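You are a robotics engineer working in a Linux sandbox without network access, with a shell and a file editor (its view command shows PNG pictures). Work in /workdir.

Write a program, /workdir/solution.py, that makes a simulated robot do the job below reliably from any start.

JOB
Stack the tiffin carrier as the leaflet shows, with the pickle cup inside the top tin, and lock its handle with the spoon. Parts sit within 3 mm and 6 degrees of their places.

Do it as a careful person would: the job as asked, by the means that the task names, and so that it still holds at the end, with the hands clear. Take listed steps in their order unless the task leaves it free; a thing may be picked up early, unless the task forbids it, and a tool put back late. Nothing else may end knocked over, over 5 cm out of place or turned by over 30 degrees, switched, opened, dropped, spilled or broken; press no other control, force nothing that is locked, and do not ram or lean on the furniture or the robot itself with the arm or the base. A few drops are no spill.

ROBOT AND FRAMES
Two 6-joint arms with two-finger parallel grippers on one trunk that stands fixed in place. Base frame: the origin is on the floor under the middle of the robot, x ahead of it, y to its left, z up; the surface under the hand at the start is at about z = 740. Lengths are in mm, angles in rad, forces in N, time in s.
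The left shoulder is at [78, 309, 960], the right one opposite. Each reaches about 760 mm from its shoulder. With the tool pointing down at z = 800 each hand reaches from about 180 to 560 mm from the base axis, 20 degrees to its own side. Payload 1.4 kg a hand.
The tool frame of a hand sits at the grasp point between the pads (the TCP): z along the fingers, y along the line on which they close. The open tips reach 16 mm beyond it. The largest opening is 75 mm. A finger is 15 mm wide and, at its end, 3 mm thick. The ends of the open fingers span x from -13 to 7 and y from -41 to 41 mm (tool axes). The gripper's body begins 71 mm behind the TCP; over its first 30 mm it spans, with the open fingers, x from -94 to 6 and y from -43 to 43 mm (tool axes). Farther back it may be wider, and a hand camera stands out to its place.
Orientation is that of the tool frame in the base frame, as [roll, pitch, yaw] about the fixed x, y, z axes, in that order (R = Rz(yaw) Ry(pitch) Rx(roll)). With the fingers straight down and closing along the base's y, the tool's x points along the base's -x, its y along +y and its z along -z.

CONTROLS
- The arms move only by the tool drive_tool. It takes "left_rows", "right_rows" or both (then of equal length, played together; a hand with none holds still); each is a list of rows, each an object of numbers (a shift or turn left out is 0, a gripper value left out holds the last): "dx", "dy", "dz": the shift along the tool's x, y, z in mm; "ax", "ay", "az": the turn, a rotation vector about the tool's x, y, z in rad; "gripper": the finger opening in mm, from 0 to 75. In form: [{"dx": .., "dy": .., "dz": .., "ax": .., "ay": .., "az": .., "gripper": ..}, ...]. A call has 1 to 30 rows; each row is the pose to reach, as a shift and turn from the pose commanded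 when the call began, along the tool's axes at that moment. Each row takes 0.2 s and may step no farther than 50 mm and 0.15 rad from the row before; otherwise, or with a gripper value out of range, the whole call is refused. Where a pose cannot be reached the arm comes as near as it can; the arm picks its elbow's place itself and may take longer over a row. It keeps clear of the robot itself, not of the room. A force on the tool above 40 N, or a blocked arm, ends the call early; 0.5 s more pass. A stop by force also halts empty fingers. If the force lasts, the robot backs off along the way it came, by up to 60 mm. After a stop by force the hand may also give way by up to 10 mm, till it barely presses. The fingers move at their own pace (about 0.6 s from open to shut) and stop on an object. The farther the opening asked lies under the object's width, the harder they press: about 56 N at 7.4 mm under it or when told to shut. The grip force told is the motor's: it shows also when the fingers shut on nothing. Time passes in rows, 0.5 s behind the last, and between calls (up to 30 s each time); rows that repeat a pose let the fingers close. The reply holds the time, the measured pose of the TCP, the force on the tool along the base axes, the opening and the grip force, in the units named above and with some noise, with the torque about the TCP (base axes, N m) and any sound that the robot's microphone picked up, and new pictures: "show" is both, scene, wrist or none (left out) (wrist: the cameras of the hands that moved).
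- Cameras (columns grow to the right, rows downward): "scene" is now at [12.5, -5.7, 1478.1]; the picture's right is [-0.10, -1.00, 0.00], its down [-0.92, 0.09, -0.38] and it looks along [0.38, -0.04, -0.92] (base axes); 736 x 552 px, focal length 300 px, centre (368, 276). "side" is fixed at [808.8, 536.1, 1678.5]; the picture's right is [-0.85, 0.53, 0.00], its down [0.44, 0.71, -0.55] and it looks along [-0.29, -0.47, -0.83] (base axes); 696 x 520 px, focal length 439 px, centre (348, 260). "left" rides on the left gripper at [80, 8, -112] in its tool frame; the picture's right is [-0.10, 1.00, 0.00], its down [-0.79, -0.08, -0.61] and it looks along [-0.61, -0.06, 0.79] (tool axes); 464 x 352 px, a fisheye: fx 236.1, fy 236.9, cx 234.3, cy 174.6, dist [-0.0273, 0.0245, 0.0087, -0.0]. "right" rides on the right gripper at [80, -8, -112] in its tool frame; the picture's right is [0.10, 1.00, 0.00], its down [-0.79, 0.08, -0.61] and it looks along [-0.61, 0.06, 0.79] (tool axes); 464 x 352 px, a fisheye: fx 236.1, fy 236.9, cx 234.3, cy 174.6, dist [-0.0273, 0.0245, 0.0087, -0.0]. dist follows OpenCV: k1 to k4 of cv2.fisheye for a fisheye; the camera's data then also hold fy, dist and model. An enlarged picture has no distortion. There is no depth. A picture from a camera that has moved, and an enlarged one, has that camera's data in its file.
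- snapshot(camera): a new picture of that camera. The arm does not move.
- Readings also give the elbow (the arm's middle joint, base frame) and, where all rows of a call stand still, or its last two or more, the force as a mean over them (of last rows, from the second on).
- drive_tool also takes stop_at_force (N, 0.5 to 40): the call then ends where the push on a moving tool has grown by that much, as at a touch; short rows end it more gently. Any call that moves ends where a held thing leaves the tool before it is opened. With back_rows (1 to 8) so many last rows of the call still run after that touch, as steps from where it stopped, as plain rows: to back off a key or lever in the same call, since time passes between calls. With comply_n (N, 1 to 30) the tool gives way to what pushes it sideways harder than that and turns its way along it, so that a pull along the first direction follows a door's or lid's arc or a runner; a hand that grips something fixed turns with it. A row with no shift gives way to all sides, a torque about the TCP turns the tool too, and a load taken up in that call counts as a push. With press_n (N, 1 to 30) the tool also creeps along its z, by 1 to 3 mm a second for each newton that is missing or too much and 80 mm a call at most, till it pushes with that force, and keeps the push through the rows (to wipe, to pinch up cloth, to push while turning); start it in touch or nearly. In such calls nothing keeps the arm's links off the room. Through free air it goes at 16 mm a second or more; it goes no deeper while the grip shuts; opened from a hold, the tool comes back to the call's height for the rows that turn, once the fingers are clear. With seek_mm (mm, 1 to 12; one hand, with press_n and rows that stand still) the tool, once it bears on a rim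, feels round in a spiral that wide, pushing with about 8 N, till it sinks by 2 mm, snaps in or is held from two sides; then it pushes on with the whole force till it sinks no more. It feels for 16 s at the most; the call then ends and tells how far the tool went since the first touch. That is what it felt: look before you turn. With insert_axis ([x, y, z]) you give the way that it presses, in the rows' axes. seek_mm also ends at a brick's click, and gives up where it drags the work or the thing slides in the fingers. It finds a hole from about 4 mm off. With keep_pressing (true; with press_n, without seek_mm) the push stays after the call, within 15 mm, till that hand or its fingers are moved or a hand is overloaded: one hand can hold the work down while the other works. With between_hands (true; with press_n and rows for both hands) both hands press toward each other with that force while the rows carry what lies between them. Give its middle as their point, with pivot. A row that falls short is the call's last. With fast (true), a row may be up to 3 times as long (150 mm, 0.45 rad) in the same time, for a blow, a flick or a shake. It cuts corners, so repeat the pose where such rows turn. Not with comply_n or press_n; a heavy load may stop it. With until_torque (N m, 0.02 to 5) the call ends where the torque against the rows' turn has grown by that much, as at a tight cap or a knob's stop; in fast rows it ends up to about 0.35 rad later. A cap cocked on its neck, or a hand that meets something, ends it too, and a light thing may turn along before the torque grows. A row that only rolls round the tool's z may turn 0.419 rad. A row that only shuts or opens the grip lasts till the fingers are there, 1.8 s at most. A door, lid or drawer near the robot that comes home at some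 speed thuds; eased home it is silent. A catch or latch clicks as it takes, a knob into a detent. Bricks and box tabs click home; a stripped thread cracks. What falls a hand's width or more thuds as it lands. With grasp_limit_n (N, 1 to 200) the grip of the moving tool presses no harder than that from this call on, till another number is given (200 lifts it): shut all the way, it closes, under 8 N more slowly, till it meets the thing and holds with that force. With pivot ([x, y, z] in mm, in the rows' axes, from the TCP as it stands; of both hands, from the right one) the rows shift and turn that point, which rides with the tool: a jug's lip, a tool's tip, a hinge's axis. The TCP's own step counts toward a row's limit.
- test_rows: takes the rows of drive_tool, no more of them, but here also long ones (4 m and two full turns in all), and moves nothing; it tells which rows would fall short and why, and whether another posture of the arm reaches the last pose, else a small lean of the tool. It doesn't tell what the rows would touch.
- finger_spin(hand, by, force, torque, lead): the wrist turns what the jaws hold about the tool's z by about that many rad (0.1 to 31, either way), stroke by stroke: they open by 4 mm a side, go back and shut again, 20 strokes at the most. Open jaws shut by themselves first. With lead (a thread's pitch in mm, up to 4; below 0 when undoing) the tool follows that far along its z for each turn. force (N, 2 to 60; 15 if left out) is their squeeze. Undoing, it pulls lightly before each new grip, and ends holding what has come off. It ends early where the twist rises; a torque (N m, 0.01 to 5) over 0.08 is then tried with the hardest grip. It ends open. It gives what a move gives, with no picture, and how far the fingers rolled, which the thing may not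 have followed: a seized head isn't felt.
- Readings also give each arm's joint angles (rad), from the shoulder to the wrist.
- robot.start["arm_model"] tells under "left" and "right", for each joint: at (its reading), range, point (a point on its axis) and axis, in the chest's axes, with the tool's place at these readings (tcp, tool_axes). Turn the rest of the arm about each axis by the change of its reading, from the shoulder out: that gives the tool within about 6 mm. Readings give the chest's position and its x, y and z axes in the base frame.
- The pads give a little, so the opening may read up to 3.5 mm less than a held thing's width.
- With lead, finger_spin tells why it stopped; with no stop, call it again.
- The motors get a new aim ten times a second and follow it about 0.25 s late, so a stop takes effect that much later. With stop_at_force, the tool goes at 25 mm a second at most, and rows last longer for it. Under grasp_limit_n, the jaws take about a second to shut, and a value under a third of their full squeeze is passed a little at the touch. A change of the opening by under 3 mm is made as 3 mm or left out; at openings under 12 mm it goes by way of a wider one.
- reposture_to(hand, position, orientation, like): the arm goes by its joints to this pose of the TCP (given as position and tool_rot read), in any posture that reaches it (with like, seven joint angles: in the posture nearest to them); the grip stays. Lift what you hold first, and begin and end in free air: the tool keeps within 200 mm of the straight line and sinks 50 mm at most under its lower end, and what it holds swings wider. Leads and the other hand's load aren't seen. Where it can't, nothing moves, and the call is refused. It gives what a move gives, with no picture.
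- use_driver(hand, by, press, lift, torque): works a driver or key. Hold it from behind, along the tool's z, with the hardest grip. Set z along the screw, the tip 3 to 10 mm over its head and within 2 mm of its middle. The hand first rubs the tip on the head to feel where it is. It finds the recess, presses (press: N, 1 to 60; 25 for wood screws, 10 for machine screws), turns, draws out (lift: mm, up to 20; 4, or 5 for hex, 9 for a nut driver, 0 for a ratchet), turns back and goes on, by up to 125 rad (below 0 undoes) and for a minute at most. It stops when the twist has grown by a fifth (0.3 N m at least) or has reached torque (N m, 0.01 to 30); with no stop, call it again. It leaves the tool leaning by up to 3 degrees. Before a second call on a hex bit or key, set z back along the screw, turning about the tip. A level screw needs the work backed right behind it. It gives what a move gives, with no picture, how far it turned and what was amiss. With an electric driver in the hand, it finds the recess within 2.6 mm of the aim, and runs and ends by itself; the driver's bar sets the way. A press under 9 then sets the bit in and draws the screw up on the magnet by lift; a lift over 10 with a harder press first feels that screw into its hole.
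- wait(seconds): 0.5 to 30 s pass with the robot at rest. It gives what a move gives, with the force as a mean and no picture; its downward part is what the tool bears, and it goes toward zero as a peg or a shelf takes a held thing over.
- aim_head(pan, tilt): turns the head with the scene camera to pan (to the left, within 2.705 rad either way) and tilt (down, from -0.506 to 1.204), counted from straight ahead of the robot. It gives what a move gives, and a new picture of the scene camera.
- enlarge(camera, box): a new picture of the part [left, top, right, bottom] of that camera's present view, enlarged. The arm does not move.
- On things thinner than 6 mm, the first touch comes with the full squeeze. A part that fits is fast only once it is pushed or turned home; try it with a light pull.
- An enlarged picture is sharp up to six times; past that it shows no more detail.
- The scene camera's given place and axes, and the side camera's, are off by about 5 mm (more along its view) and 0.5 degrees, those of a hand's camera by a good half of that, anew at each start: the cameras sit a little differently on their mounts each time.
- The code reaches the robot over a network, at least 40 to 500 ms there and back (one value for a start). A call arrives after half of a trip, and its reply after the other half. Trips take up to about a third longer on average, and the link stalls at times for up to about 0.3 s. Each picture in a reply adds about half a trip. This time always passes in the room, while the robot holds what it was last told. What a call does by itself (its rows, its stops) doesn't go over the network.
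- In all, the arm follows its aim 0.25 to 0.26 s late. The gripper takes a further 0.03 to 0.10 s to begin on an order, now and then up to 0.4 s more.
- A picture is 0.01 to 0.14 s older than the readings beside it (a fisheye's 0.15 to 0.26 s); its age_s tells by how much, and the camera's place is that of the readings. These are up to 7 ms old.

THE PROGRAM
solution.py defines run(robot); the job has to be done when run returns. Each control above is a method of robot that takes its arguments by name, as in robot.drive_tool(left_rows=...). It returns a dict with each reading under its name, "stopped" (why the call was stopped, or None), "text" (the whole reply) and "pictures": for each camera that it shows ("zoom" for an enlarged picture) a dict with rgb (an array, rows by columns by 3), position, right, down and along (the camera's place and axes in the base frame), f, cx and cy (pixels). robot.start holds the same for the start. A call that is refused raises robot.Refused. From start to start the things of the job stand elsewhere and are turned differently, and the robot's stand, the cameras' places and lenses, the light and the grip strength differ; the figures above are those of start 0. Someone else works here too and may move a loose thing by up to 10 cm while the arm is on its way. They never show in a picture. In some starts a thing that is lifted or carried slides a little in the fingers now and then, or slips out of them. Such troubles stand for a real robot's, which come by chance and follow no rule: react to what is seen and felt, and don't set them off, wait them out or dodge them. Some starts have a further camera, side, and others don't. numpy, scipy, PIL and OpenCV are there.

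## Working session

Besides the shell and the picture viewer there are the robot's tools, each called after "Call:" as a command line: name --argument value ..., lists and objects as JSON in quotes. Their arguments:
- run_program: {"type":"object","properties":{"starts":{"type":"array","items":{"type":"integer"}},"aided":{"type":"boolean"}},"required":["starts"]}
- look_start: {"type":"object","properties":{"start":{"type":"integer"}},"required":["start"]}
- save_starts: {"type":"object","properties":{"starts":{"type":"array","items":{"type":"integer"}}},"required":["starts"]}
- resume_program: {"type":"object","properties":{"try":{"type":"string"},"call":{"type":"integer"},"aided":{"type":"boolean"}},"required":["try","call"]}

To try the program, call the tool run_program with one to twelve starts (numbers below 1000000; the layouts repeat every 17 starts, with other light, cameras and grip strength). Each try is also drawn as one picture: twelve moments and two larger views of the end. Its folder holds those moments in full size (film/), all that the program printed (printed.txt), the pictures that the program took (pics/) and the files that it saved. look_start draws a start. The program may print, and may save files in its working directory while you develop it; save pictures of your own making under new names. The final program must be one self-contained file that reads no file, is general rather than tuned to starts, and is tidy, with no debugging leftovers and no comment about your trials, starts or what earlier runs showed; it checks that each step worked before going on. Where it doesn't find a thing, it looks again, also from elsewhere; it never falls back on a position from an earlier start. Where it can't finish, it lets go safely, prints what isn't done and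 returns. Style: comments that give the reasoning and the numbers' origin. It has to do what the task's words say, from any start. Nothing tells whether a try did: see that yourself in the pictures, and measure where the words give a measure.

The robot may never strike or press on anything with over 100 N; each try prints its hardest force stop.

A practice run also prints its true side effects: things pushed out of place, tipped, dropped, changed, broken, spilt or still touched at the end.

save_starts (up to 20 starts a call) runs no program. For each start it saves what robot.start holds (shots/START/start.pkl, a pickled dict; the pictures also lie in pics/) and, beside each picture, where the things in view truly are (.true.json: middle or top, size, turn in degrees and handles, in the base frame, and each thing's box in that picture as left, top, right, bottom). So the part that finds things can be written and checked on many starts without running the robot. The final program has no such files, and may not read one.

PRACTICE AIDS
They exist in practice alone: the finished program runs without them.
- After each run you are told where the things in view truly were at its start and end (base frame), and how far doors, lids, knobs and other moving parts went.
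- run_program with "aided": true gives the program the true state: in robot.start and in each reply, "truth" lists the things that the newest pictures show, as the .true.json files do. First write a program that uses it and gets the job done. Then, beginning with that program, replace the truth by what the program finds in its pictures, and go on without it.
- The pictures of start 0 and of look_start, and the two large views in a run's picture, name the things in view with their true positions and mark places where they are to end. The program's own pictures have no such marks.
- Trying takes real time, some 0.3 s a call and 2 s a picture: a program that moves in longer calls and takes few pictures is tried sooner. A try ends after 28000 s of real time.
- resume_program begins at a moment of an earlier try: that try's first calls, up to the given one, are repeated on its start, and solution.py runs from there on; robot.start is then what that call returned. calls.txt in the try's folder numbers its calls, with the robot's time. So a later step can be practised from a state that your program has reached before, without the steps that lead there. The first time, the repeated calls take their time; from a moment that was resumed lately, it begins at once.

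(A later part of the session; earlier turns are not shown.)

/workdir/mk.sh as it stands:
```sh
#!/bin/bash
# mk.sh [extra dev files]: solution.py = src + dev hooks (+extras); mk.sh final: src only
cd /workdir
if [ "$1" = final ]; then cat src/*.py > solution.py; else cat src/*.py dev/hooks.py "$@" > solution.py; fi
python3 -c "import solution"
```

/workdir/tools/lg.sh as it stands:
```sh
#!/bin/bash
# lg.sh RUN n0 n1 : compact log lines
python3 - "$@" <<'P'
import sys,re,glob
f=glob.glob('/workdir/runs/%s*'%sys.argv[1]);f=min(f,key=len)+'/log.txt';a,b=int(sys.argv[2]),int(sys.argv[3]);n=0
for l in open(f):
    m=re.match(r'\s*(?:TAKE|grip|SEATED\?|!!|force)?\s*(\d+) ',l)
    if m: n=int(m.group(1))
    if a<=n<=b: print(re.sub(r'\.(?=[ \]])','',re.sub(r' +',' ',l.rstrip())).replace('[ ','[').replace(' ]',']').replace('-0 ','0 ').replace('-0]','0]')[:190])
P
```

Call:
run_program --starts '[227,232,233,235,237,238,239,240,244,245,248,261]'

```text
start 227: the program ran to its end; ended at 1169 s after 600 calls; force stops 0; side effects: none; picture: runs/058_start227/film.png
truly, at the start (base frame, mm): tiffin frame middle [423.0, -32.0, 829.0], turned 78.0 degrees; tiffin tin middle [474.0, 192.0, 764.0], turned -100.0 degrees; tin lid middle [333.0, 181.0, 750.0], turned -94.0 degrees; tiffin tin middle [544.0, -266.0, 764.0], turned 83.0 degrees; tin lid middle [401.0, -226.0, 750.0], turned -80.0 degrees; tiffin tin middle [432.0, 379.0, 764.0], turned -48.0 degrees; tin lid middle [348.0, -405.0, 750.0], turned -61.0 degrees; pickle cup middle [570.0, -124.0, 752.0], turned 121.0 degrees; carrying handle middle [295.0, -47.0, 763.0], turned -98.0 degrees; locking spoon middle [196.0, 1.0, 761.0], turned -105.0 degrees; spoon rest middle [198.0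, 6.0, 752.0], turned -105.0 degrees
truly, at the end (base frame, mm): tiffin frame middle [362.0, -42.0, 829.0], turned 84.0 degrees; tiffin tin middle [363.0, -44.0, 862.0], turned 84.0 degrees; tin lid middle [364.0, -44.0, 878.0], turned -60.0 degrees; tiffin tin middle [362.0, -43.0, 769.0], turned -96.0 degrees; tin lid middle [363.0, -42.0, 785.0], turned -105.0 degrees; tiffin tin middle [364.0, -43.0, 815.0], turned -96.0 degrees; tin lid middle [364.0, -42.0, 832.0], turned -26.0 degrees; pickle cup middle [364.0, -44.0, 854.0], turned 162.0 degrees; carrying handle middle [363.0, -41.0, 911.0], turned -96.0 degrees; locking spoon middle [359.0, -61.0, 896.0], turned -96.0 degrees
290 Trying again: the left arm doesn't reach so far
han@27 fra@57 tin@98 ok lid@140 ok tin@178 ok lid@226 ok tin@258 tin@308 ok cup@361 ok lid@395 ok han@433 ok spo@477 spo@549 cpu 125

start 232: the program ran to its end; ended at 1080 s after 612 calls; force stops 0; side effects: none; picture: runs/058_start232/film.png
truly, at the start (base frame, mm): tiffin frame middle [523.0, 144.0, 829.0], turned -121.0 degrees; tiffin tin middle [447.0, 353.0, 764.0], turned -94.0 degrees; tin lid middle [301.0, 364.0, 750.0], turned -106.0 degrees; tiffin tin middle [549.0, -73.0, 764.0], turned 84.0 degrees; tin lid middle [377.0, -53.0, 750.0], turned -103.0 degrees; tiffin tin middle [535.0, 531.0, 764.0], turned 146.0 degrees; tin lid middle [395.0, -218.0, 750.0], turned 8.0 degrees; pickle cup middle [344.0, 506.0, 752.0], turned -25.0 degrees; carrying handle middle [353.0, 175.0, 763.0], turned -80.0 degrees; locking spoon middle [257.0, 147.0, 761.0], turned -96.0 degrees; spoon rest middle [258.0, 153.0, 752.0], turned -96.0 degrees
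truly, at the end (base frame, mm): tiffin frame middle [367.0, 0.0, 829.0], turned -94.0 degrees; tiffin tin middle [368.0, -1.0, 769.0], turned 86.0 degrees; tin lid middle [368.0, -1.0, 878.0], turned 101.0 degrees; tiffin tin middle [368.0, 0.0, 815.0], turned 86.0 degrees; tin lid middle [369.0, 1.0, 832.0], turned 53.0 degrees; tiffin tin middle [368.0, -1.0, 862.0], turned 86.0 degrees; tin lid middle [368.0, 0.0, 785.0], turned 14.0 degrees; pickle cup middle [367.0, 0.0, 854.0], turned -80.0 degrees; carrying handle middle [368.0, 0.0, 911.0], turned -94.0 degrees; locking spoon middle [365.0, -18.0, 896.0], turned -94.0 degrees; spoon rest middle [258.0, 153.0, 752.0], turned -96.0 degrees
lid@28 fra@59 tin@87 ok lid@130 ok tin@165 tin@200 ok lid@239 ok tin@276 ok cup@322 ok lid@368 ok han@404 ok spo@445 spo@511 spo@581 cpu 115

start 233: the program ran to its end; ended at 1111 s after 629 calls; force stops 0; side effects: none; picture: runs/058_start233/film.png
truly, at the start (base frame, mm): tiffin frame middle [429.0, 139.0, 829.0], turned -138.0 degrees; tiffin tin middle [440.0, 395.0, 764.0], turned -100.0 degrees; tin lid middle [276.0, 513.0, 750.0], turned -131.0 degrees; tiffin tin middle [621.0, 35.0, 764.0], turned -163.0 degrees; tin lid middle [283.0, -151.0, 750.0], turned -150.0 degrees; tiffin tin middle [457.0, 602.0, 764.0], turned -140.0 degrees; tin lid middle [529.0, -197.0, 750.0], turned -171.0 degrees; pickle cup middle [263.0, 370.0, 752.0], turned -13.0 degrees; carrying handle middle [281.0, 167.0, 763.0], turned -87.0 degrees; locking spoon middle [202.0, 190.0, 761.0], turned -98.0 degrees; spoon rest middle [203.0, 195.0, 752.0], turned -98.0 degrees; leaflet middle [706.0, 419.0, 873.0], turned -81.0 degrees
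truly, at the end (base frame, mm): tiffin frame middle [366.0, -1.0, 829.0], turned -95.0 degrees; tiffin tin middle [367.0, -1.0, 769.0], turned 85.0 degrees; tin lid middle [368.0, -2.0, 878.0], turned -165.0 degrees; tiffin tin middle [367.0, -2.0, 862.0], turned 84.0 degrees; tin lid middle [368.0, -1.0, 785.0], turned -106.0 degrees; tiffin tin middle [367.0, -2.0, 815.0], turned 84.0 degrees; tin lid middle [368.0, -2.0, 832.0], turned -96.0 degrees; pickle cup middle [367.0, 0.0, 854.0], turned 176.0 degrees; carrying handle middle [367.0, 0.0, 911.0], turned -95.0 degrees; locking spoon middle [363.0, -20.0, 896.0], turned -96.0 degrees; spoon rest middle [203.0, 195.0, 752.0], turned -98.0 degrees
480 Trying again: the spoon doesn't line up with its place
fra@28 tin@57 ok lid@101 ok tin@138 ok lid@177 ok tin@223 ok cup@269 ok lid@304 ok han@341 ok spo@382 spo@450 spo@486 spo@539 spo@568 spo@593 cpu 103

start 235: the program ran to its end; ended at 1179 s after 636 calls; force stops 0; side effects: none; picture: runs/058_start235/film.png
truly, at the start (base frame, mm): tiffin frame middle [543.0, 94.0, 829.0], turned -9.0 degrees; tiffin tin middle [579.0, 292.0, 764.0], turned -77.0 degrees; tin lid middle [420.0, 235.0, 750.0], turned -90.0 degrees; tiffin tin middle [572.0, -114.0, 764.0], turned 43.0 degrees; tin lid middle [405.0, -119.0, 750.0], turned -78.0 degrees; tiffin tin middle [378.0, 464.0, 764.0], turned 109.0 degrees; tin lid middle [546.0, -310.0, 750.0], turned 137.0 degrees; pickle cup middle [400.0, 339.0, 752.0], turned 129.0 degrees; carrying handle middle [407.0, 64.0, 763.0], turned -95.0 degrees; locking spoon middle [294.0, 103.0, 761.0], turned -90.0 degrees; spoon rest middle [294.0, 109.0, 752.0], turned -90.0 degrees
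truly, at the end (base frame, mm): tiffin frame middle [403.0, 3.0, 829.0], turned -92.0 degrees; tiffin tin middle [404.0, 2.0, 862.0], turned -92.0 degrees; tin lid middle [405.0, 2.0, 785.0], turned -142.0 degrees; tiffin tin middle [404.0, 2.0, 815.0], turned 88.0 degrees; tin lid middle [404.0, 3.0, 832.0], turned -9.0 degrees; tiffin tin middle [404.0, 2.0, 769.0], turned -92.0 degrees; tin lid middle [405.0, 3.0, 878.0], turned -175.0 degrees; pickle cup middle [404.0, 2.0, 854.0], turned 106.0 degrees; carrying handle middle [404.0, 4.0, 911.0], turned 88.0 degrees; locking spoon middle [402.0, -16.0, 896.0], turned -93.0 degrees
lid@27 han@51 fra@75 tin@110 ok lid@153 ok tin@190 ok lid@227 ok tin@264 ok cup@311 ok lid@355 ok han@398 ok spo@439 spo@504 spo@548 spo@576 spo@610 cpu 111

start 237: the program ran to its end; ended at 1179 s after 600 calls; force stops 0; side effects: none; picture: runs/058_start237/film.png
truly, at the start (base frame, mm): tiffin frame middle [489.0, -29.0, 829.0], turned 58.0 degrees; tiffin tin middle [486.0, 189.0, 764.0], turned -116.0 degrees; tin lid middle [316.0, 144.0, 750.0], turned -75.0 degrees; tiffin tin middle [618.0, -203.0, 764.0], turned 162.0 degrees; tin lid middle [309.0, -177.0, 750.0], turned -88.0 degrees; tiffin tin middle [496.0, 388.0, 764.0], turned 99.0 degrees; tin lid middle [432.0, -349.0, 750.0], turned -159.0 degrees; pickle cup middle [333.0, 308.0, 752.0], turned 14.0 degrees; carrying handle middle [314.0, -22.0, 763.0], turned -104.0 degrees; locking spoon middle [215.0, -43.0, 761.0], turned -92.0 degrees; spoon rest middle [215.0, -38.0, 752.0], turned -92.0 degrees
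truly, at the end (base frame, mm): tiffin frame middle [374.0, -1.0, 829.0], turned 88.0 degrees; tiffin tin middle [375.0, -1.0, 862.0], turned 88.0 degrees; tin lid middle [376.0, -1.0, 878.0], turned -76.0 degrees; tiffin tin middle [375.0, 0.0, 769.0], turned -92.0 degrees; tin lid middle [375.0, 0.0, 832.0], turned -99.0 degrees; tiffin tin middle [375.0, -1.0, 815.0], turned -92.0 degrees; tin lid middle [375.0, 0.0, 785.0], turned -110.0 degrees; pickle cup middle [375.0, -2.0, 854.0], turned 13.0 degrees; carrying handle middle [374.0, 0.0, 911.0], turned 88.0 degrees; locking spoon middle [373.0, -20.0, 896.0], turned -93.0 degrees
376 Trying again: the handle isn't where it was
han@26 fra@52 tin@88 ok lid@131 ok tin@167 ok lid@214 ok tin@248 ok cup@300 ok lid@334 ok han@373 han@384 ok spo@442 spo@501 spo@566 cpu 101

start 238: the program ran to its end; ended at 1369 s after 607 calls; force stops 0; side effects: none; picture: runs/058_start238/film.png
truly, at the start (base frame, mm): tiffin frame middle [605.0, 5.0, 829.0], turned -32.0 degrees; tiffin tin middle [590.0, 187.0, 764.0], turned -99.0 degrees; tin lid middle [439.0, 205.0, 750.0], turned -80.0 degrees; tiffin tin middle [725.0, -180.0, 764.0], turned -38.0 degrees; tin lid middle [436.0, -238.0, 750.0], turned -95.0 degrees; tiffin tin middle [599.0, 427.0, 764.0], turned 172.0 degrees; tin lid middle [520.0, -423.0, 750.0], turned 80.0 degrees; pickle cup middle [429.0, 440.0, 752.0], turned -163.0 degrees; carrying handle middle [434.0, -26.0, 763.0], turned -111.0 degrees; locking spoon middle [313.0, 73.0, 761.0], turned -101.0 degrees; spoon rest middle [315.0, 78.0, 752.0], turned -101.0 degrees
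truly, at the end (base frame, mm): tiffin frame middle [410.0, -2.0, 829.0], turned -91.0 degrees; tiffin tin middle [412.0, -3.0, 815.0], turned 89.0 degrees; tin lid middle [412.0, -3.0, 785.0], turned -111.0 degrees; tiffin tin middle [411.0, -3.0, 862.0], turned 89.0 degrees; tin lid middle [412.0, -3.0, 832.0], turned -55.0 degrees; tiffin tin middle [411.0, -3.0, 769.0], turned 89.0 degrees; tin lid middle [412.0, -3.0, 879.0], turned 140.0 degrees; pickle cup middle [411.0, -3.0, 854.0], turned 75.0 degrees; carrying handle middle [410.0, -1.0, 912.0], turned 89.0 degrees; locking spoon middle [410.0, -22.0, 896.0], turned -91.0 degrees
han@27 fra@57 tin@90 ok lid@134 ok tin@169 tin@206 ok lid@240 ok tin@275 tin@301 ok cup@337 ok lid@375 ok han@414 ok spo@458 spo@521 spo@584 cpu 139

start 239: the program ran to its end; ended at 882 s after 522 calls; force stops 0; side effects: none; picture: runs/058_start239/film.png
truly, at the start (base frame, mm): tiffin frame middle [471.0, 62.0, 829.0], turned 19.0 degrees; tiffin tin middle [494.0, 285.0, 764.0], turned -44.0 degrees; tin lid middle [318.0, 217.0, 750.0], turned -90.0 degrees; tiffin tin middle [563.0, -114.0, 764.0], turned -89.0 degrees; tin lid middle [279.0, -187.0, 750.0], turned -120.0 degrees; tiffin tin middle [476.0, 460.0, 764.0], turned -176.0 degrees; tin lid middle [561.0, -388.0, 750.0], turned -158.0 degrees; pickle cup middle [251.0, 406.0, 752.0], turned 146.0 degrees; carrying handle middle [336.0, 70.0, 763.0], turned -99.0 degrees; locking spoon middle [207.0, 123.0, 761.0], turned -98.0 degrees; spoon rest middle [208.0, 129.0, 752.0], turned -98.0 degrees
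truly, at the end (base frame, mm): tiffin frame middle [376.0, -9.0, 829.0], turned 96.0 degrees; tiffin tin middle [377.0, -10.0, 815.0], turned -84.0 degrees; tin lid middle [376.0, -10.0, 785.0], turned 6.0 degrees; tiffin tin middle [377.0, -10.0, 862.0], turned -84.0 degrees; tin lid middle [378.0, -11.0, 832.0], turned -133.0 degrees; tiffin tin middle [376.0, -9.0, 769.0], turned 96.0 degrees; tin lid middle [378.0, -9.0, 878.0], turned -92.0 degrees; pickle cup middle [376.0, -10.0, 854.0], turned -12.0 degrees; carrying handle middle [377.0, -9.0, 911.0], turned -83.0 degrees; locking spoon middle [378.0, -29.0, 896.0], turned -84.0 degrees; spoon rest middle [208.0, 129.0, 752.0], turned -98.0 degrees
han@27 fra@53 tin@83 ok lid@128 ok tin@169 ok lid@217 ok tin@265 ok cup@304 ok lid@335 ok han@372 ok spo@415 spo@476 cpu 96

start 240: the program ran to its end; ended at 1206 s after 613 calls; force stops 0; side effects: none; picture: runs/058_start240/film.png
truly, at the start (base frame, mm): tiffin frame middle [471.0, 187.0, 829.0], turned 94.0 degrees; tiffin tin middle [488.0, 340.0, 764.0], turned -166.0 degrees; tin lid middle [285.0, 404.0, 750.0], turned -176.0 degrees; tiffin tin middle [490.0, -44.0, 764.0], turned 91.0 degrees; tin lid middle [317.0, -123.0, 750.0], turned 77.0 degrees; tiffin tin middle [351.0, 601.0, 764.0], turned -117.0 degrees; tin lid middle [477.0, -307.0, 750.0], turned -64.0 degrees; pickle cup middle [479.0, 509.0, 752.0], turned -89.0 degrees; carrying handle middle [334.0, 115.0, 763.0], turned -89.0 degrees; locking spoon middle [262.0, 136.0, 761.0], turned -90.0 degrees; spoon rest middle [262.0, 141.0, 752.0], turned -90.0 degrees
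truly, at the end (base frame, mm): tiffin frame middle [382.0, 2.0, 829.0], turned 89.0 degrees; tiffin tin middle [383.0, 2.0, 815.0], turned 89.0 degrees; tin lid middle [383.0, 1.0, 832.0], turned 144.0 degrees; tiffin tin middle [383.0, 2.0, 862.0], turned 89.0 degrees; tin lid middle [383.0, 1.0, 785.0], turned 127.0 degrees; tiffin tin middle [383.0, 1.0, 769.0], turned 89.0 degrees; tin lid middle [383.0, 3.0, 878.0], turned -63.0 degrees; pickle cup middle [383.0, 3.0, 854.0], turned 168.0 degrees; carrying handle middle [383.0, 3.0, 911.0], turned 89.0 degrees; locking spoon middle [381.0, -17.0, 896.0], turned -91.0 degrees; spoon rest middle [261.0, 141.0, 752.0], turned -89.0 degrees
32 Trying again: the tin isn't where it was
tin@27 han@40 fra@76 tin@104 ok lid@147 ok tin@191 ok lid@234 ok tin@268 tin@300 ok cup@342 ok lid@381 ok han@425 ok spo@470 spo@542 spo@581 cpu 122

start 244: the program ran to its end; ended at 1436 s after 666 calls; force stops 0; side effects: none; picture: runs/058_start244/film.png
truly, at the start (base frame, mm): tiffin frame middle [423.0, -32.0, 829.0], turned 78.0 degrees; tiffin tin middle [474.0, 192.0, 764.0], turned -100.0 degrees; tin lid middle [333.0, 181.0, 750.0], turned -94.0 degrees; tiffin tin middle [544.0, -266.0, 764.0], turned 83.0 degrees; tin lid middle [401.0, -226.0, 750.0], turned -80.0 degrees; tiffin tin middle [432.0, 379.0, 764.0], turned -48.0 degrees; tin lid middle [348.0, -405.0, 750.0], turned -61.0 degrees; pickle cup middle [570.0, -124.0, 752.0], turned 121.0 degrees; carrying handle middle [295.0, -47.0, 763.0], turned -98.0 degrees; locking spoon middle [196.0, 1.0, 761.0], turned -105.0 degrees; spoon rest middle [198.0, 6.0, 752.0], turned -105.0 degrees
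truly, at the end (base frame, mm): tiffin frame middle [365.0, -37.0, 829.0], turned 84.0 degrees; tiffin tin middle [366.0, -35.0, 862.0], turned -95.0 degrees; tin lid middle [366.0, -36.0, 878.0], turned -109.0 degrees; tiffin tin middle [366.0, -36.0, 769.0], turned -96.0 degrees; tin lid middle [366.0, -35.0, 785.0], turned -106.0 degrees; tiffin tin middle [366.0, -36.0, 815.0], turned -96.0 degrees; tin lid middle [366.0, -36.0, 832.0], turned 114.0 degrees; pickle cup middle [367.0, -36.0, 854.0], turned 167.0 degrees; carrying handle middle [366.0, -36.0, 911.0], turned 84.0 degrees; locking spoon middle [363.0, -56.0, 896.0], turned -97.0 degrees
96 Trying again: the tin isn't where it was
han@26 fra@60 tin@91 tin@104 ok lid@155 ok tin@192 ok lid@244 ok tin@284 tin@318 ok cup@366 ok lid@411 ok han@450 ok spo@510 spo@570 spo@642 cpu 139

start 245: the program ran to its end; ended at 1320 s after 632 calls; force stops 0; side effects: none; picture: runs/058_start245/film.png
truly, at the start (base frame, mm): tiffin frame middle [567.0, 101.0, 829.0], turned -84.0 degrees; tiffin tin middle [529.0, 279.0, 764.0], turned -52.0 degrees; tin lid middle [334.0, 223.0, 750.0], turned -98.0 degrees; tiffin tin middle [556.0, -68.0, 764.0], turned 23.0 degrees; tin lid middle [313.0, -231.0, 750.0], turned -114.0 degrees; tiffin tin middle [514.0, 496.0, 764.0], turned 77.0 degrees; tin lid middle [554.0, -297.0, 750.0], turned 24.0 degrees; pickle cup middle [311.0, 400.0, 752.0], turned 30.0 degrees; carrying handle middle [413.0, 97.0, 763.0], turned -178.0 degrees; locking spoon middle [293.0, 0.0, 761.0], turned -80.0 degrees; spoon rest middle [293.0, 5.0, 752.0], turned -80.0 degrees
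truly, at the end (base frame, mm): tiffin frame middle [407.0, 0.0, 829.0], turned -93.0 degrees; tiffin tin middle [409.0, 1.0, 862.0], turned -93.0 degrees; tin lid middle [407.0, 1.0, 832.0], turned -164.0 degrees; tiffin tin middle [408.0, 0.0, 769.0], turned 87.0 degrees; tin lid middle [409.0, 0.0, 785.0], turned 162.0 degrees; tiffin tin middle [407.0, 1.0, 815.0], turned 86.0 degrees; tin lid middle [409.0, 1.0, 878.0], turned 71.0 degrees; pickle cup middle [409.0, 2.0, 854.0], turned 8.0 degrees; carrying handle middle [408.0, 1.0, 911.0], turned 87.0 degrees; locking spoon middle [405.0, -19.0, 896.0], turned -93.0 degrees
211 Trying again: the tin isn't where it was
578 Trying again: the spoon doesn't line up with its place
han@27 fra@59 tin@91 ok lid@143 ok tin@179 tin@208 tin@218 ok lid@266 ok tin@300 ok cup@338 ok lid@378 ok han@420 ok spo@464 spo@528 spo@584 cpu 152

start 248: the program ran to its end; ended at 1102 s after 583 calls; force stops 0; side effects: none; picture: runs/058_start248/film.png
truly, at the start (base frame, mm): tiffin frame middle [404.0, 7.0, 829.0], turned -95.0 degrees; tiffin tin middle [520.0, 186.0, 764.0], turned -118.0 degrees; tin lid middle [312.0, 173.0, 750.0], turned -92.0 degrees; tiffin tin middle [586.0, -75.0, 764.0], turned 104.0 degrees; tin lid middle [340.0, -147.0, 750.0], turned -79.0 degrees; tiffin tin middle [366.0, 466.0, 764.0], turned -42.0 degrees; tin lid middle [364.0, -316.0, 750.0], turned 48.0 degrees; pickle cup middle [316.0, 278.0, 752.0], turned -176.0 degrees; carrying handle middle [285.0, 20.0, 763.0], turned -90.0 degrees; locking spoon middle [194.0, -52.0, 761.0], turned -75.0 degrees; spoon rest middle [193.0, -47.0, 752.0], turned -75.0 degrees
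truly, at the end (base frame, mm): tiffin frame middle [367.0, -3.0, 829.0], turned -96.0 degrees; tiffin tin middle [369.0, -2.0, 815.0], turned 85.0 degrees; tin lid middle [369.0, -3.0, 878.0], turned -58.0 degrees; tiffin tin middle [368.0, -3.0, 862.0], turned 84.0 degrees; tin lid middle [369.0, -2.0, 785.0], turned -65.0 degrees; tiffin tin middle [369.0, -2.0, 769.0], turned -96.0 degrees; tin lid middle [369.0, -2.0, 832.0], turned -156.0 degrees; pickle cup middle [368.0, -2.0, 854.0], turned -168.0 degrees; carrying handle middle [368.0, -2.0, 911.0], turned -95.0 degrees; locking spoon middle [365.0, -22.0, 896.0], turned -96.0 degrees
117 Trying again: the left arm was stopped: stopped in row 6 (left hand): the held thing left the tool; the commanded pose is no
264 Trying again: the tin has slipped out
531 Trying again: the spoon doesn't line up with its place
han@24 fra@51 tin@87 ok lid@124 ok tin@163 ok lid@205 ok tin@247 tin@272 ok cup@311 ok lid@345 ok han@382 ok spo@422 spo@483 spo@537 cpu 108

start 261: the program ran to its end; ended at 1065 s after 616 calls; force stops 0; side effects: none; picture: runs/058_start261/film.png
truly, at the start (base frame, mm): tiffin frame middle [423.0, -32.0, 829.0], turned 78.0 degrees; tiffin tin middle [474.0, 192.0, 764.0], turned -100.0 degrees; tin lid middle [333.0, 181.0, 750.0], turned -94.0 degrees; tiffin tin middle [544.0, -266.0, 764.0], turned 83.0 degrees; tin lid middle [401.0, -226.0, 750.0], turned -80.0 degrees; tiffin tin middle [432.0, 379.0, 764.0], turned -48.0 degrees; tin lid middle [348.0, -405.0, 750.0], turned -61.0 degrees; pickle cup middle [570.0, -124.0, 752.0], turned 121.0 degrees; carrying handle middle [295.0, -47.0, 763.0], turned -98.0 degrees; locking spoon middle [196.0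, 1.0, 761.0], turned -105.0 degrees; spoon rest middle [198.0, 6.0, 752.0], turned -105.0 degrees
truly, at the end (base frame, mm): tiffin frame middle [375.0, -40.0, 829.0], turned 86.0 degrees; tiffin tin middle [375.0, -41.0, 862.0], turned -95.0 degrees; tin lid middle [376.0, -40.0, 878.0], turned -108.0 degrees; tiffin tin middle [374.0, -40.0, 769.0], turned -94.0 degrees; tin lid middle [375.0, -40.0, 785.0], turned -84.0 degrees; tiffin tin middle [375.0, -41.0, 815.0], turned -94.0 degrees; tin lid middle [374.0, -41.0, 832.0], turned 26.0 degrees; pickle cup middle [376.0, -40.0, 854.0], turned 157.0 degrees; carrying handle middle [375.0, -40.0, 911.0], turned 86.0 degrees; locking spoon middle [372.0, -60.0, 896.0], turned -94.0 degrees
32 Trying again: the handle isn't where it was
han@25 han@40 fra@70 tin@106 ok lid@152 ok tin@190 ok lid@231 ok tin@270 tin@300 ok cup@334 ok lid@365 ok han@404 ok spo@453 spo@520 spo@578 cpu 141
```

```bash
cd /workdir; tools/lg.sh 058_start227 256 330 | cut -c1-230; echo; tools/lg.sh 058_start248 108 126 | cut -c1-230; tools/lg.sh 058_start248 245 275 | cut -c1-200
```

```text
 256 examine frame 0.89/0.65 [359.4 -29.9 739.9] t0.2 y-95 d[0 0.6 0] r[0 0 0.2] F[1 -1 0]
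 257 examine lid in tin 0.99/0.99 [361.4 -30.5 821.3] t0.3 y-95 d[0.6 0.4 -0.2] r[-0.1 0.1 0] F[1 -1 0]
SEATED? 257 3 lid [0.6 0.4 -0.2] [-0.1 0.1 0]
 -> True
TAKE 258 t=501 tin left [468.1 205.6 740] -> [396 -238 740] lean 40 cost 6.8 [1 -1]
 260 sight_part tin 0.92/0.92 [470.8 201.2 728.7] t3.8 y79 d[2.7 -4.4 -11.3] r[1.3 3.6 -1.5] F[-2 3 0]
 263 sight_part tin 0.79/0.74 [468.3 204.4 740.5] t0.3 y80 d[0.2 -1.2 0.5] r[-0.3 -0.1 -0.7] F[0 0 0]
 grip 266 0 -> 2.7 shift [-10.6 5.6 6.5] skew [-1 -3.5 2.1] sag [1.1 -1.5 -1.1 -0.1 0.7 0.3] F [-0.8 1.3 1.1]
 in hand off [0.4 0 0.7] [0 0 0]
 in hand off [0.4 0 0.7] [0 0 0]
 270 watch tin 0.99/0.58 [390.1 -235.1 786.3] t6.2 y2 d[-3.2 -1 3.3] r[-5.1 -5.3 1.9] F[0 0 1]
 275 watch tin 0.98/0.63 [393.8 -235.9 748.8] t0.5 y0 d[1.6 -3.3 2.1] r[-0.8 -0.9 0] F[-3 4 0]
 280 watch tin 0.99/0.63 [387.2 -225.1 743.4] t2.7 y1 d[-4.5 7.4 -0.6] r[1.3 0.7 0.6] F[3 -5 -2]
 285 watch tin 0.99/0.63 [392.9 -234 750.7] t0.4 y0 d[1.5 -1.5 0.1] r[-0.2 -0.6 -0.2] F[1 -1 -1]
 290 watch tin 0.99/0.63 [393.5 -232.9 750.7] t0.6 y0 d[0.6 0.3 0.2] r[-0.6 -0.8 0.1] F[-3 5 0]
290 Trying again: the left arm doesn't reach so far
 grip 299 22 -> 22.4 shift [-10.6 5.6 6.5] skew [-1 -3.5 2.1] sag [1.1 -8.2 -1.2 -10.4 6 3.6] F [-0.3 1.8 0.8]
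 304 examine frame 0.87/0.58 [359.4 -29.9 739.9] t0.2 y-95 d[0 0 0] r[0 0 0] F[0 0 -1]
 305 examine tin 0.54/0.54 [350.9 -33.1 813.4] t3.1 y-93 d[-8.8 -3.3 -24.3] r[-2.3 1.9 1.8] F[0 0 -1]
 306 examine tin 0.10/0.10 [345.8 -27.2 875.9] t3.5 y-105 d[-13.9 2.7 16.2] r[2.4 2.4 -10.5] F[0 0 -1]
 308 examine tin 0.88/0.88 [471.7 208.4 739.9] t0.0 y81 d[0.7 -0.6 -0.1] r[0 0 81.1] F[0 0 -1]
TAKE 308 t=611 tin left [471.7 208.4 739.9] -> [359.7 -29.9 837.7] lean 30 cost 9.3 [1.6 -1]
 310 sight_part tin 0.98/0.98 [472.1 205.8 733.5] t4.1 y80 d[0.4 -2.6 -6.4] r[1.4 3.9 -0.7] F[0 0 2]
 314 sight_part tin 0.97/0.89 [471.3 208 741.5] t0.2 y81 d[-0.4 -0.4 1.6] r[0 0.2 -0.1] F[3 -1 -1]
 317 sight_part tin 0.86/0.70 [471.5 207.5 739.7] t0.1 y81 d[-0.2 -0.9 -0.2] r[0 -0.1 -0.5] F[0 0 0]
 grip 318 0 -> 2.4 shift [-7.1 5.3 1.1] skew [-1.4 -3.9 1.2] sag [1.7 -4 -2.8 -0.5 1.2 -0.4] F [1.1 0.2 0.4]
 320 sight_load tin 0.85/0.61 [469.4 211.2 768.4] t0.3 y81 d[1.5 0.9 0.2] r[0.2 -0.8 -0.6] F[0 -1 -3]
 in hand off [-0.5 -1.3 0.3] [1 -0.3 0.1]
 323 sight_load tin 0.90/0.68 [362 -25.8 931.8] t1.5 y-91 d[0.7 0.8 -6.4] r[0.3 -0.6 3.1] F[5 -3 0]
 in hand off [3.4 -0.7 5.6] [-1 0 -2.3]
 324 watch tin 0.95/0.87 [361.1 -23.4 932.4] t3.4 y-89 d[-1 2.4 0.6] r[-0.9 -3.7 1.9] F[5 -3 0]
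 324 watch frame 0.85/0.51 [359.3 -30 739.9] t0.2 y-95 d[-0.1 -0.1 0] r[0 0 0.1] F[5 -3 0]
 329 watch tin 0.97/0.90 [358.5 -29 921.4] t0.2 y-95 d[-0.6 0.5 -2.5] r[0 -0.1 -0.3] F[6 -4 2]
 329 watch frame 0.80/0.39 [359.4 -30 739.9] t0.2 y-95 d[0.1 0 0] r[0 0 -0.2] F[6 -4 2]

 109 watch tin 0.95/0.84 [369.6 -1 921.2] t0.0 y-93 d[0.2 0.2 -0.4] r[0 -0.1 0] F[1 -1 0]
 109 watch frame 0.92/0.63 [369.4 -0.4 740] t0.1 y-93 d[0 0 0] r[0 0 0] F[1 -1 0]
 111 watch tin 0.95/0.84 [368.4 -0.4 894.7] t0.2 y-93 d[-0.6 -0.7 0.5] r[-0.1 -0.1 -0.1] F[2 0 0]
 111 watch frame 0.93/0.54 [369.4 -0.4 740] t0.1 y-93 d[0 0 0] r[0 0 0] F[2 0 0]
 113 watch tin 0.93/0.83 [368.5 -0.3 885.3] t0.2 y-93 d[-0.3 0.1 0.1] r[0.2 0.1 -0.1] F[0 0 0]
 113 watch frame 0.92/0.53 [369.4 -0.4 740] t0.1 y-93 d[0 0 0] r[0 0 0] F[0 0 0]
 116 watch tin 0.90/0.80 [370.6 0.3 836.9] t0.0 y-92 d[0.5 1.1 -0.2] r[0.2 -0.1 0.2] F[0 -1 0]
 116 watch frame 0.91/0.56 [369.5 -0.4 740] t0.1 y-92 d[0.1 0 0] r[0 0 0.2] F[0 -1 0]
 !! 117 stopped in row 6 (left hand): the held thing left the tool; the commanded pose is now the measured one ['stopped in row 6 (left hand): the held thing left the tool; the commanded pos
117 Trying again: the left arm was stopped: stopped in row 6 (left hand): the held thing left the tool; the commanded pose is now the measured one
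 grip 118 22 -> 22.0 shift [5.2 4.8 -4.2] skew [1.8 -1.2 -2] sag [-0.2 -6.1 -6 2.6 -8.4 3.6] F [2.2 -1.4 0.1]
 reposture 120 [419.8 -13.6 951.8] [419.7, -12.3, 947.1] None
 122 examine frame 0.92/0.72 [368.2 -2.6 740] t0.1 y-96 d[-1.3 -2.2 0] r[0 0 -3.3] F[2 1 1]
 123 examine tin on frame 0.88/0.88 [369.4 -1.8 743.6] t0.3 y-96 d[1.2 0.8 -1.4] r[-0.1 0.2 -0.2] F[2 1 1]
SEATED? 123 0 tin [1.2 0.8 -1.4] [-0.1 0.2 -0.2]
 -> True
TAKE 124 t=222 lid right [340.7 -146.6 740] -> [369 -1.7 775.3] lean 10 cost 4.0 None
 grip 125 36 -> 36.0 shift [0 0 0] skew [0 0 0] sag [0 0 0 0 0 0] F [0.6 0 -0.7]
 245 examine frame 0.91/0.69 [368.6 -2.2 739.8] t0.1 y-96 d[0.1 0.2 0] r[0 0 0] F[1 -1 0]
 246 examine lid in tin 0.93/0.93 [370.3 -1 821.8] t0.5 y-96 d[0.5 0.9 0.2] r[-0.4 0.2 0] F[1 -1 0]
SEATED? 246 3 lid [0.5 0.9 0.2] [-0.4 0.2 0]
 -> True
TAKE 247 t=470 tin right [586.9 -74.6 740] -> [396 -238 740] lean 30 cost 4.8 [0.9 -1]
 grip 248 22 -> 22.4 shift [0 0 0] skew [0 0 0] sag [1.9 -7.9 -3.7 3.5 0.9 0.6] F [0.7 0.2 -0.4]
 250 sight_part tin 0.92/0.92 [585 -76.7 735.5] t1.5 y-78 d[-2 -2.1 -4.5] r[-1 1.1 -2.5] F[-5 -2 0]
 252 sight_part tin 0.95/0.90 [587.8 -74.2 740.9] t0.2 y-76 d[0.9 0.5 0.9] r[0 -0.2 -0.3] F[-4 -2 1]
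 257 sight_part tin 0.95/0.80 [587.4 -74.7 740.3] t0.2 y-76 d[0.5 -0.1 0.3] r[0.1 -0.1 -0.9] F[-4 -2 0]
 260 sight_part tin 0.95/0.81 [587.3 -75 739.8] t0.0 y-75 d[0.4 -0.4 -0.2] r[0 0 0.1] F[-2 -1 -1]
 grip 261 0 -> 2.8 shift [-1.9 -3.2 2.6] skew [0.9 -0.8 3.6] sag [2.8 -15.2 -3.1 4.2 5.7 1.3] F [-0.1 -0.1 0.6]
 263 sight_load tin 0.97/0.72 [581.9 -77.3 765.8] t0.4 y-77 d[-0.5 -1 1.2] r[0.1 -1 -1.3] F[2 1 -3]
 in hand off [-0.1 0 -1.8] [1.4 -0.5 0.7]
264 Trying again: the tin has slipped out
 grip 265 22 -> 22.0 shift [0 0 0] skew [0 0 0] sag [1.4 -7.6 -1.6 2.1 2.9 0.7] F [2.5 1.2 -1.4]
 268 examine frame 0.89/0.65 [368.6 -2.2 739.8] t0.1 y-96 d[0 0 0] r[0 0 0] F[1 0 -1]
 269 examine tin 0.50/0.50 [346.7 3.2 832.6] t4.3 y-98 d[-22.1 5.4 -5] r[0.3 4.2 -2.1] F[1 0 -1]
 270 examine tin 0.23/0.23 [343.1 13.5 855.4] t13.5 y-97 d[-25.7 15.7 -4.2] r[13.2 2.8 -1.4] F[1 0 -1]
 272 examine tin 0.92/0.92 [393.8 -230.8 739.9] t0.0 y-1 d[0.8 -1.8 -0.1] r[0 0 -1] F[1 0 -1]
TAKE 272 t=517 tin right [393.8 -230.8 739.9] -> [368.8 -2.2 837.6] lean 20 cost 0.8 [1 1]
 274 sight_part tin 0.97/0.91 [394.3 -236.4 734.6] t1.9 y-2 d[0.5 -5.5 -5.3] r[-1.6 1.1 -1.2] F[0 0 0]
```

View /workdir/runs/058_start227/film.png

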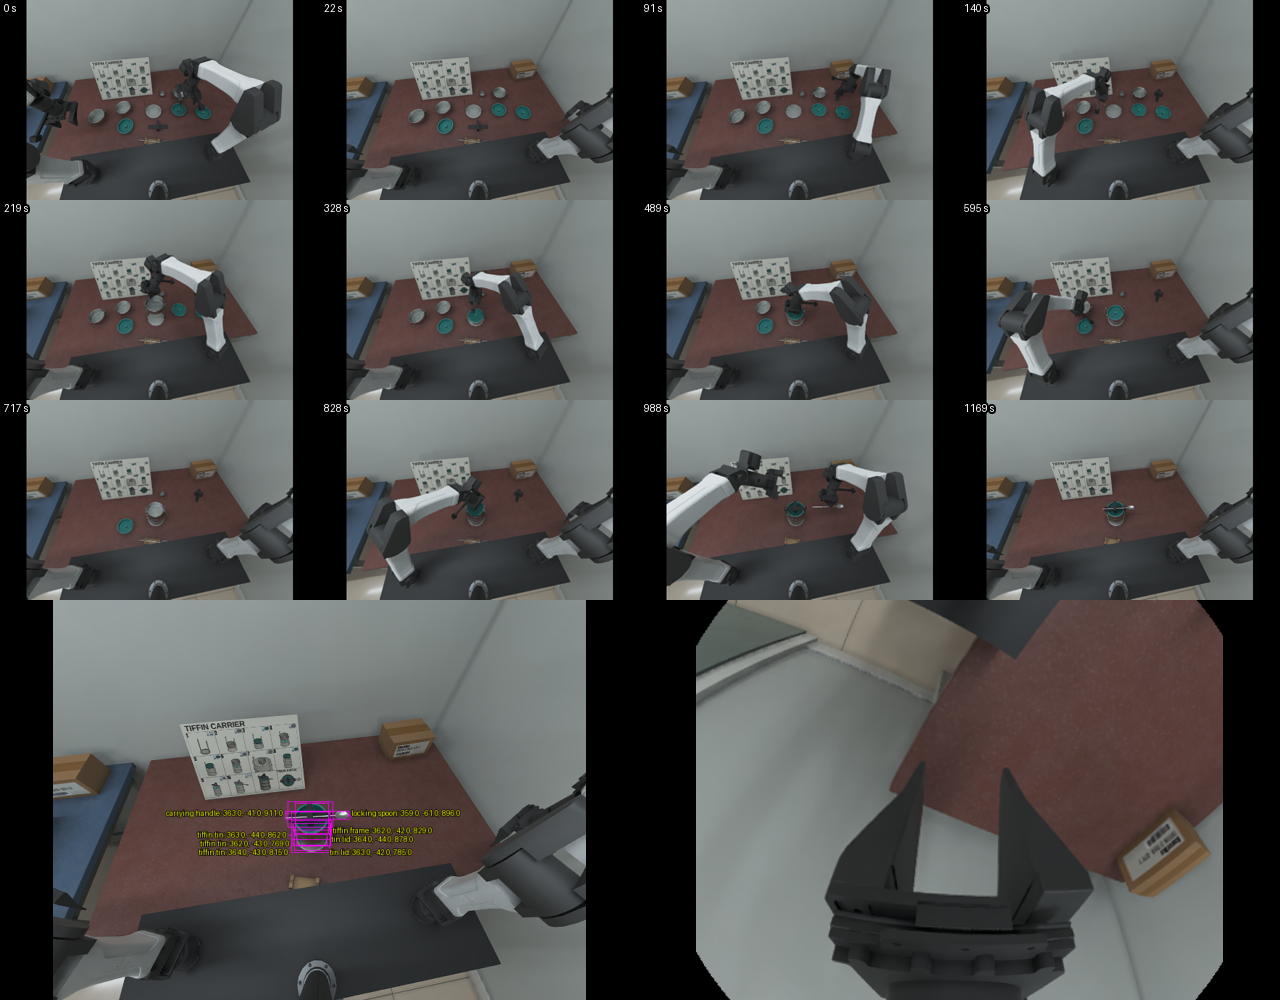

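```bash
cd /workdir; grep -E "examine frame|TAKE|force|!!" runs/058_start227/log.txt | awk '$1>=300 || /TAKE/' | tail -22 | cut -c1-170; echo; tools/lg.sh 058_start227 395 434 | cut -c1-170
```

```text
TAKE 57 t=103 frame left [420.6 -19.6 740. ] -> [360. -30. 740.] lean 20 cost 0.3 -90
TAKE 98 t=171 tin right [ 543.5 -252.4  740. ] -> [359.6 -29.8 744.9] lean 40 cost 3.0 [1.9 1. ]
TAKE 140 t=262 lid right [ 400.5 -214.7  740. ] -> [358.8 -30.9 775.3] lean 10 cost 3.8 None
   force 167 [-0.9 -1.2 17.9] [361.1, -46.9, 794.2]
   force 168 [-0.9 -0.8 23.7] [361.1, -47.3, 793.2]
   force 169 [-0.4  0.  25.1] [359.4, -48.7, 791.9]
   force 170 [-0.4  0.9 28.3] [359.3, -49.0, 791.3]
TAKE 178 t=333 tin left [423.2 392.5 740. ] -> [359.6 -30.2 791.3] lean 50 cost 4.2 [ 1.4 -1. ]
TAKE 226 t=438 lid right [ 350.2 -394.   740. ] -> [360.6 -31.1 821.6] lean 20 cost 3.0 None
   force 248 [-0.5 -0.9 17.8] [365.7, -51.0, 843.9]
   force 249 [-1.  -1.5 22.7] [364.7, -51.8, 838.5]
   force 250 [-0.3 -0.2 26. ] [363.3, -53.8, 835.1]
TAKE 258 t=501 tin left [468.1 205.6 740. ] -> [ 396. -238.  740.] lean 40 cost 6.8 [ 1. -1.]
TAKE 308 t=611 tin left [471.7 208.4 739.9] -> [359.7 -29.9 837.7] lean 30 cost 9.3 [ 1.6 -1. ]
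TAKE 361 t=717 cup right [ 568.2 -109.9  740. ] -> [360.  -30.2 842.4] lean 30 cost 3.8 None
TAKE 395 t=785 lid left [327.8 192.5 740. ] -> [360.3 -30.5 868.1] lean 30 cost 3.6 None
   force 423 [-0.7  0.4 17.2] [364.6, -26.4, 882.7]
   force 424 [-1.   0.9 23.3] [363.0, -22.1, 876.5]
   force 425 [-0.9  0.7 25.6] [362.7, -22.1, 875.3]
TAKE 433 t=862 handle right [ 522. -418.  740.] -> [360.1 -30.2 888.1] lean 30 cost 5.8 along
TAKE 477 t=936 spoon right [192.6   9.9 761. ] -> [354.1 -99.1 898.8] lean 10 cost 5.7 [-30.  -37.5]
TAKE 549 t=1073 spoon right [ 353.7 -100.8  897.2] -> [358.3 -50.2 897.7] lean 30 cost 0.0 0

TAKE 395 t=785 lid left [327.8 192.5 740] -> [360.3 -30.5 868.1] lean 30 cost 3.6 None
 grip 396 36 -> 36.4 shift [0 0 0] skew [0 0 0] sag [-0.6 -3.9 -1.4 -1 -2.7 1] F [0.7 0.5 0.6]
 398 sight_part lid 0.99/0.91 [326.1 181.2 736.4] t4.9 y0 d[-1.7 -11.4 -3.6] r[0.1 4.9 0] F[0 1 2]
 400 sight_part lid 0.99/0.86 [327.8 194.1 740.7] t0.4 y0 d[0 1.6 0.7] r[0.4 0 0] F[-3 1 1]
 403 sight_part lid 0.97/0.71 [328 193 740.1] t0.1 y0 d[0.2 0.4 0.1] r[0 0.1 0] F[0 -1 0]
 grip 404 0 -> 18.4 shift [-5.5 9.9 2.6] skew [-0.6 -5 0] sag [0.9 -1.6 0.6 -3.1 -1.3 -0.4] F [2.2 -0.9 0.3]
 406 sight_load lid 0.99/0.72 [326.2 192.8 770.7] t0.1 y0 d[0 0.4 0] r[0 0 0] F[-1 0 -2]
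 in hand off [1.3 0 -0.2] [0 0 0]
 408 sight_load lid 0.94/0.69 [420.3 -35.7 912.1] t0.8 y35 d[0 0 0] r[0 0 0] F[3 -3 1]
 in hand off [1.3 0 -0.3] [0.1 0.1 0]
 409 watch lid 0.95/0.47 [415 -32.8 917.3] t3.2 y35 d[-5.2 2.9 5.3] r[-1.8 -3.4 0] F[3 -3 1]
 409 watch frame 0.90/0.60 [359.3 -30 740] t0.1 y-95 d[0 -0.1 0] r[0 0 0] F[3 -3 1]
 413 watch lid 0.94/0.44 [384.7 -33.3 892.5] t0.1 y35 d[-0.8 -1.3 -0.4] r[-0.2 -0.2 0] F[0 0 0]
 413 watch frame 0.87/0.58 [359.3 -30 740] t0.1 y-95 d[-0.1 0 0] r[0 0 0] F[0 0 0]
 415 watch lid 0.91/0.42 [359.8 -31.3 889] t0.9 y35 d[-0.1 -0.5 -0.2] r[-0.1 0.4 0] F[4 -3 -1]
 415 watch frame 0.82/0.45 [359.4 -29.9 740] t0.1 y-95 d[0.1 0.1 0] r[0 0 0] F[4 -3 -1]
 419 watch lid 0.94/0.44 [359.8 -31 890.9] t0.3 y35 d[-1.4 -0.9 0.2] r[0 0 0] F[0 -1 -1]
 419 watch frame 0.84/0.47 [359.4 -30.1 740] t0.1 y-95 d[0 -0.1 0] r[0 0 0] F[0 -1 -1]
 421 watch lid in tin 0.87/0.48 [359.8 -30.5 882.6] t0.4 y35 d[-0.1 -0.1 0.6] r[0.3 -0.3 0] F[-1 1 0]
 421 watch frame 0.81/0.45 [359.3 -30.1 740] t0.1 y-95 d[-0.1 0 0] r[0 0 0.1] F[-1 1 0]
 force 423 [-0.7 0.4 17.2] [364.6, -26.4, 882.7]
 force 424 [-1 0.9 23.3] [363.0, -22.1, 876.5]
 force 425 [-0.9 0.7 25.6] [362.7, -22.1, 875.3]
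 grip 427 36 -> 36.4 shift [-8.8 0.8 5] skew [-1.9 -3.5 0] sag [-2 -7.1 0.2 -3.4 -0.3 -0.2] F [-0.5 1.2 1.1]
 431 examine frame 0.79/0.53 [359.7 -30.2 740] t0.1 y-95 d[0.4 -0.1 0] r[0 0 -0.3] F[2 1 1]
 432 examine lid in tin 0.98/0.98 [361 -31.9 868.6] t0.3 y-95 d[0.4 -1.1 0.6] r[-0.1 0.1 0] F[2 1 1]
SEATED? 432 6 lid [0.4 -1.1 0.6] [-0.1 0.1 0]
 -> True
TAKE 433 t=862 handle right [522 -418 740] -> [360.1 -30.2 888.1] lean 30 cost 5.8 along
 grip 434 75 -> 74.5 shift [0 0 0] skew [0 0 0] sag [0.7 0.1 -0.4 0 -0.7 -0.3] F [0.3 -1.1 0.5]
```

```bash
cd /workdir; ./mk.sh final; cp solution.py bak/final_059.py; awk 'length>100' solution.py | wc -l; wc -l solution.py; grep -n -i -E "hook|debug|pickle\b.*(dump|load)|open\(|truth|start [0-9]|trial|run [0-9]|earlier run|TODO" solution.py | head; python3 -m pyflakes solution.py 2>&1 | head; sed -n 1,32p solution.py; md5sum solution.py
```

```text
0
2477 solution.py
python3.13: No module named pyflakes
"""Stacks the tiffin carrier in the leaflet's order, and locks its handle with the spoon.

The head camera finds the parts by fitting their edges. The frame is first set where both hands
reach it. Each part is then taken under the hand's camera and steered on to the stack by eye,
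since the motors' readings are too far off for that, and is seen seated before the next is
fetched. The spoon goes through the first post held by its shank, and through the second held by
its bowl. After any setback the robot frees its hands, looks again and plans anew.
"""

import contextlib
import copy
import itertools
import re

import cv2
import numpy as np
from scipy.spatial.transform import Rotation

# ---------------------------------------------------------------- geometry
# Poses are 4 x 4 matrices in the base frame; lengths in mm, angles in rad.

DEG = np.pi / 180
X, Y, Z = np.eye(3)
FINGERS_DOWN = np.diag([-1.0, 1.0, -1.0])


def rot(vector):
    return Rotation.from_rotvec(vector).as_matrix()


def rotvec(matrix):
    return Rotation.from_matrix(matrix).as_rotvec()
2f05ceae0737349ef122323305015997  solution.py
```

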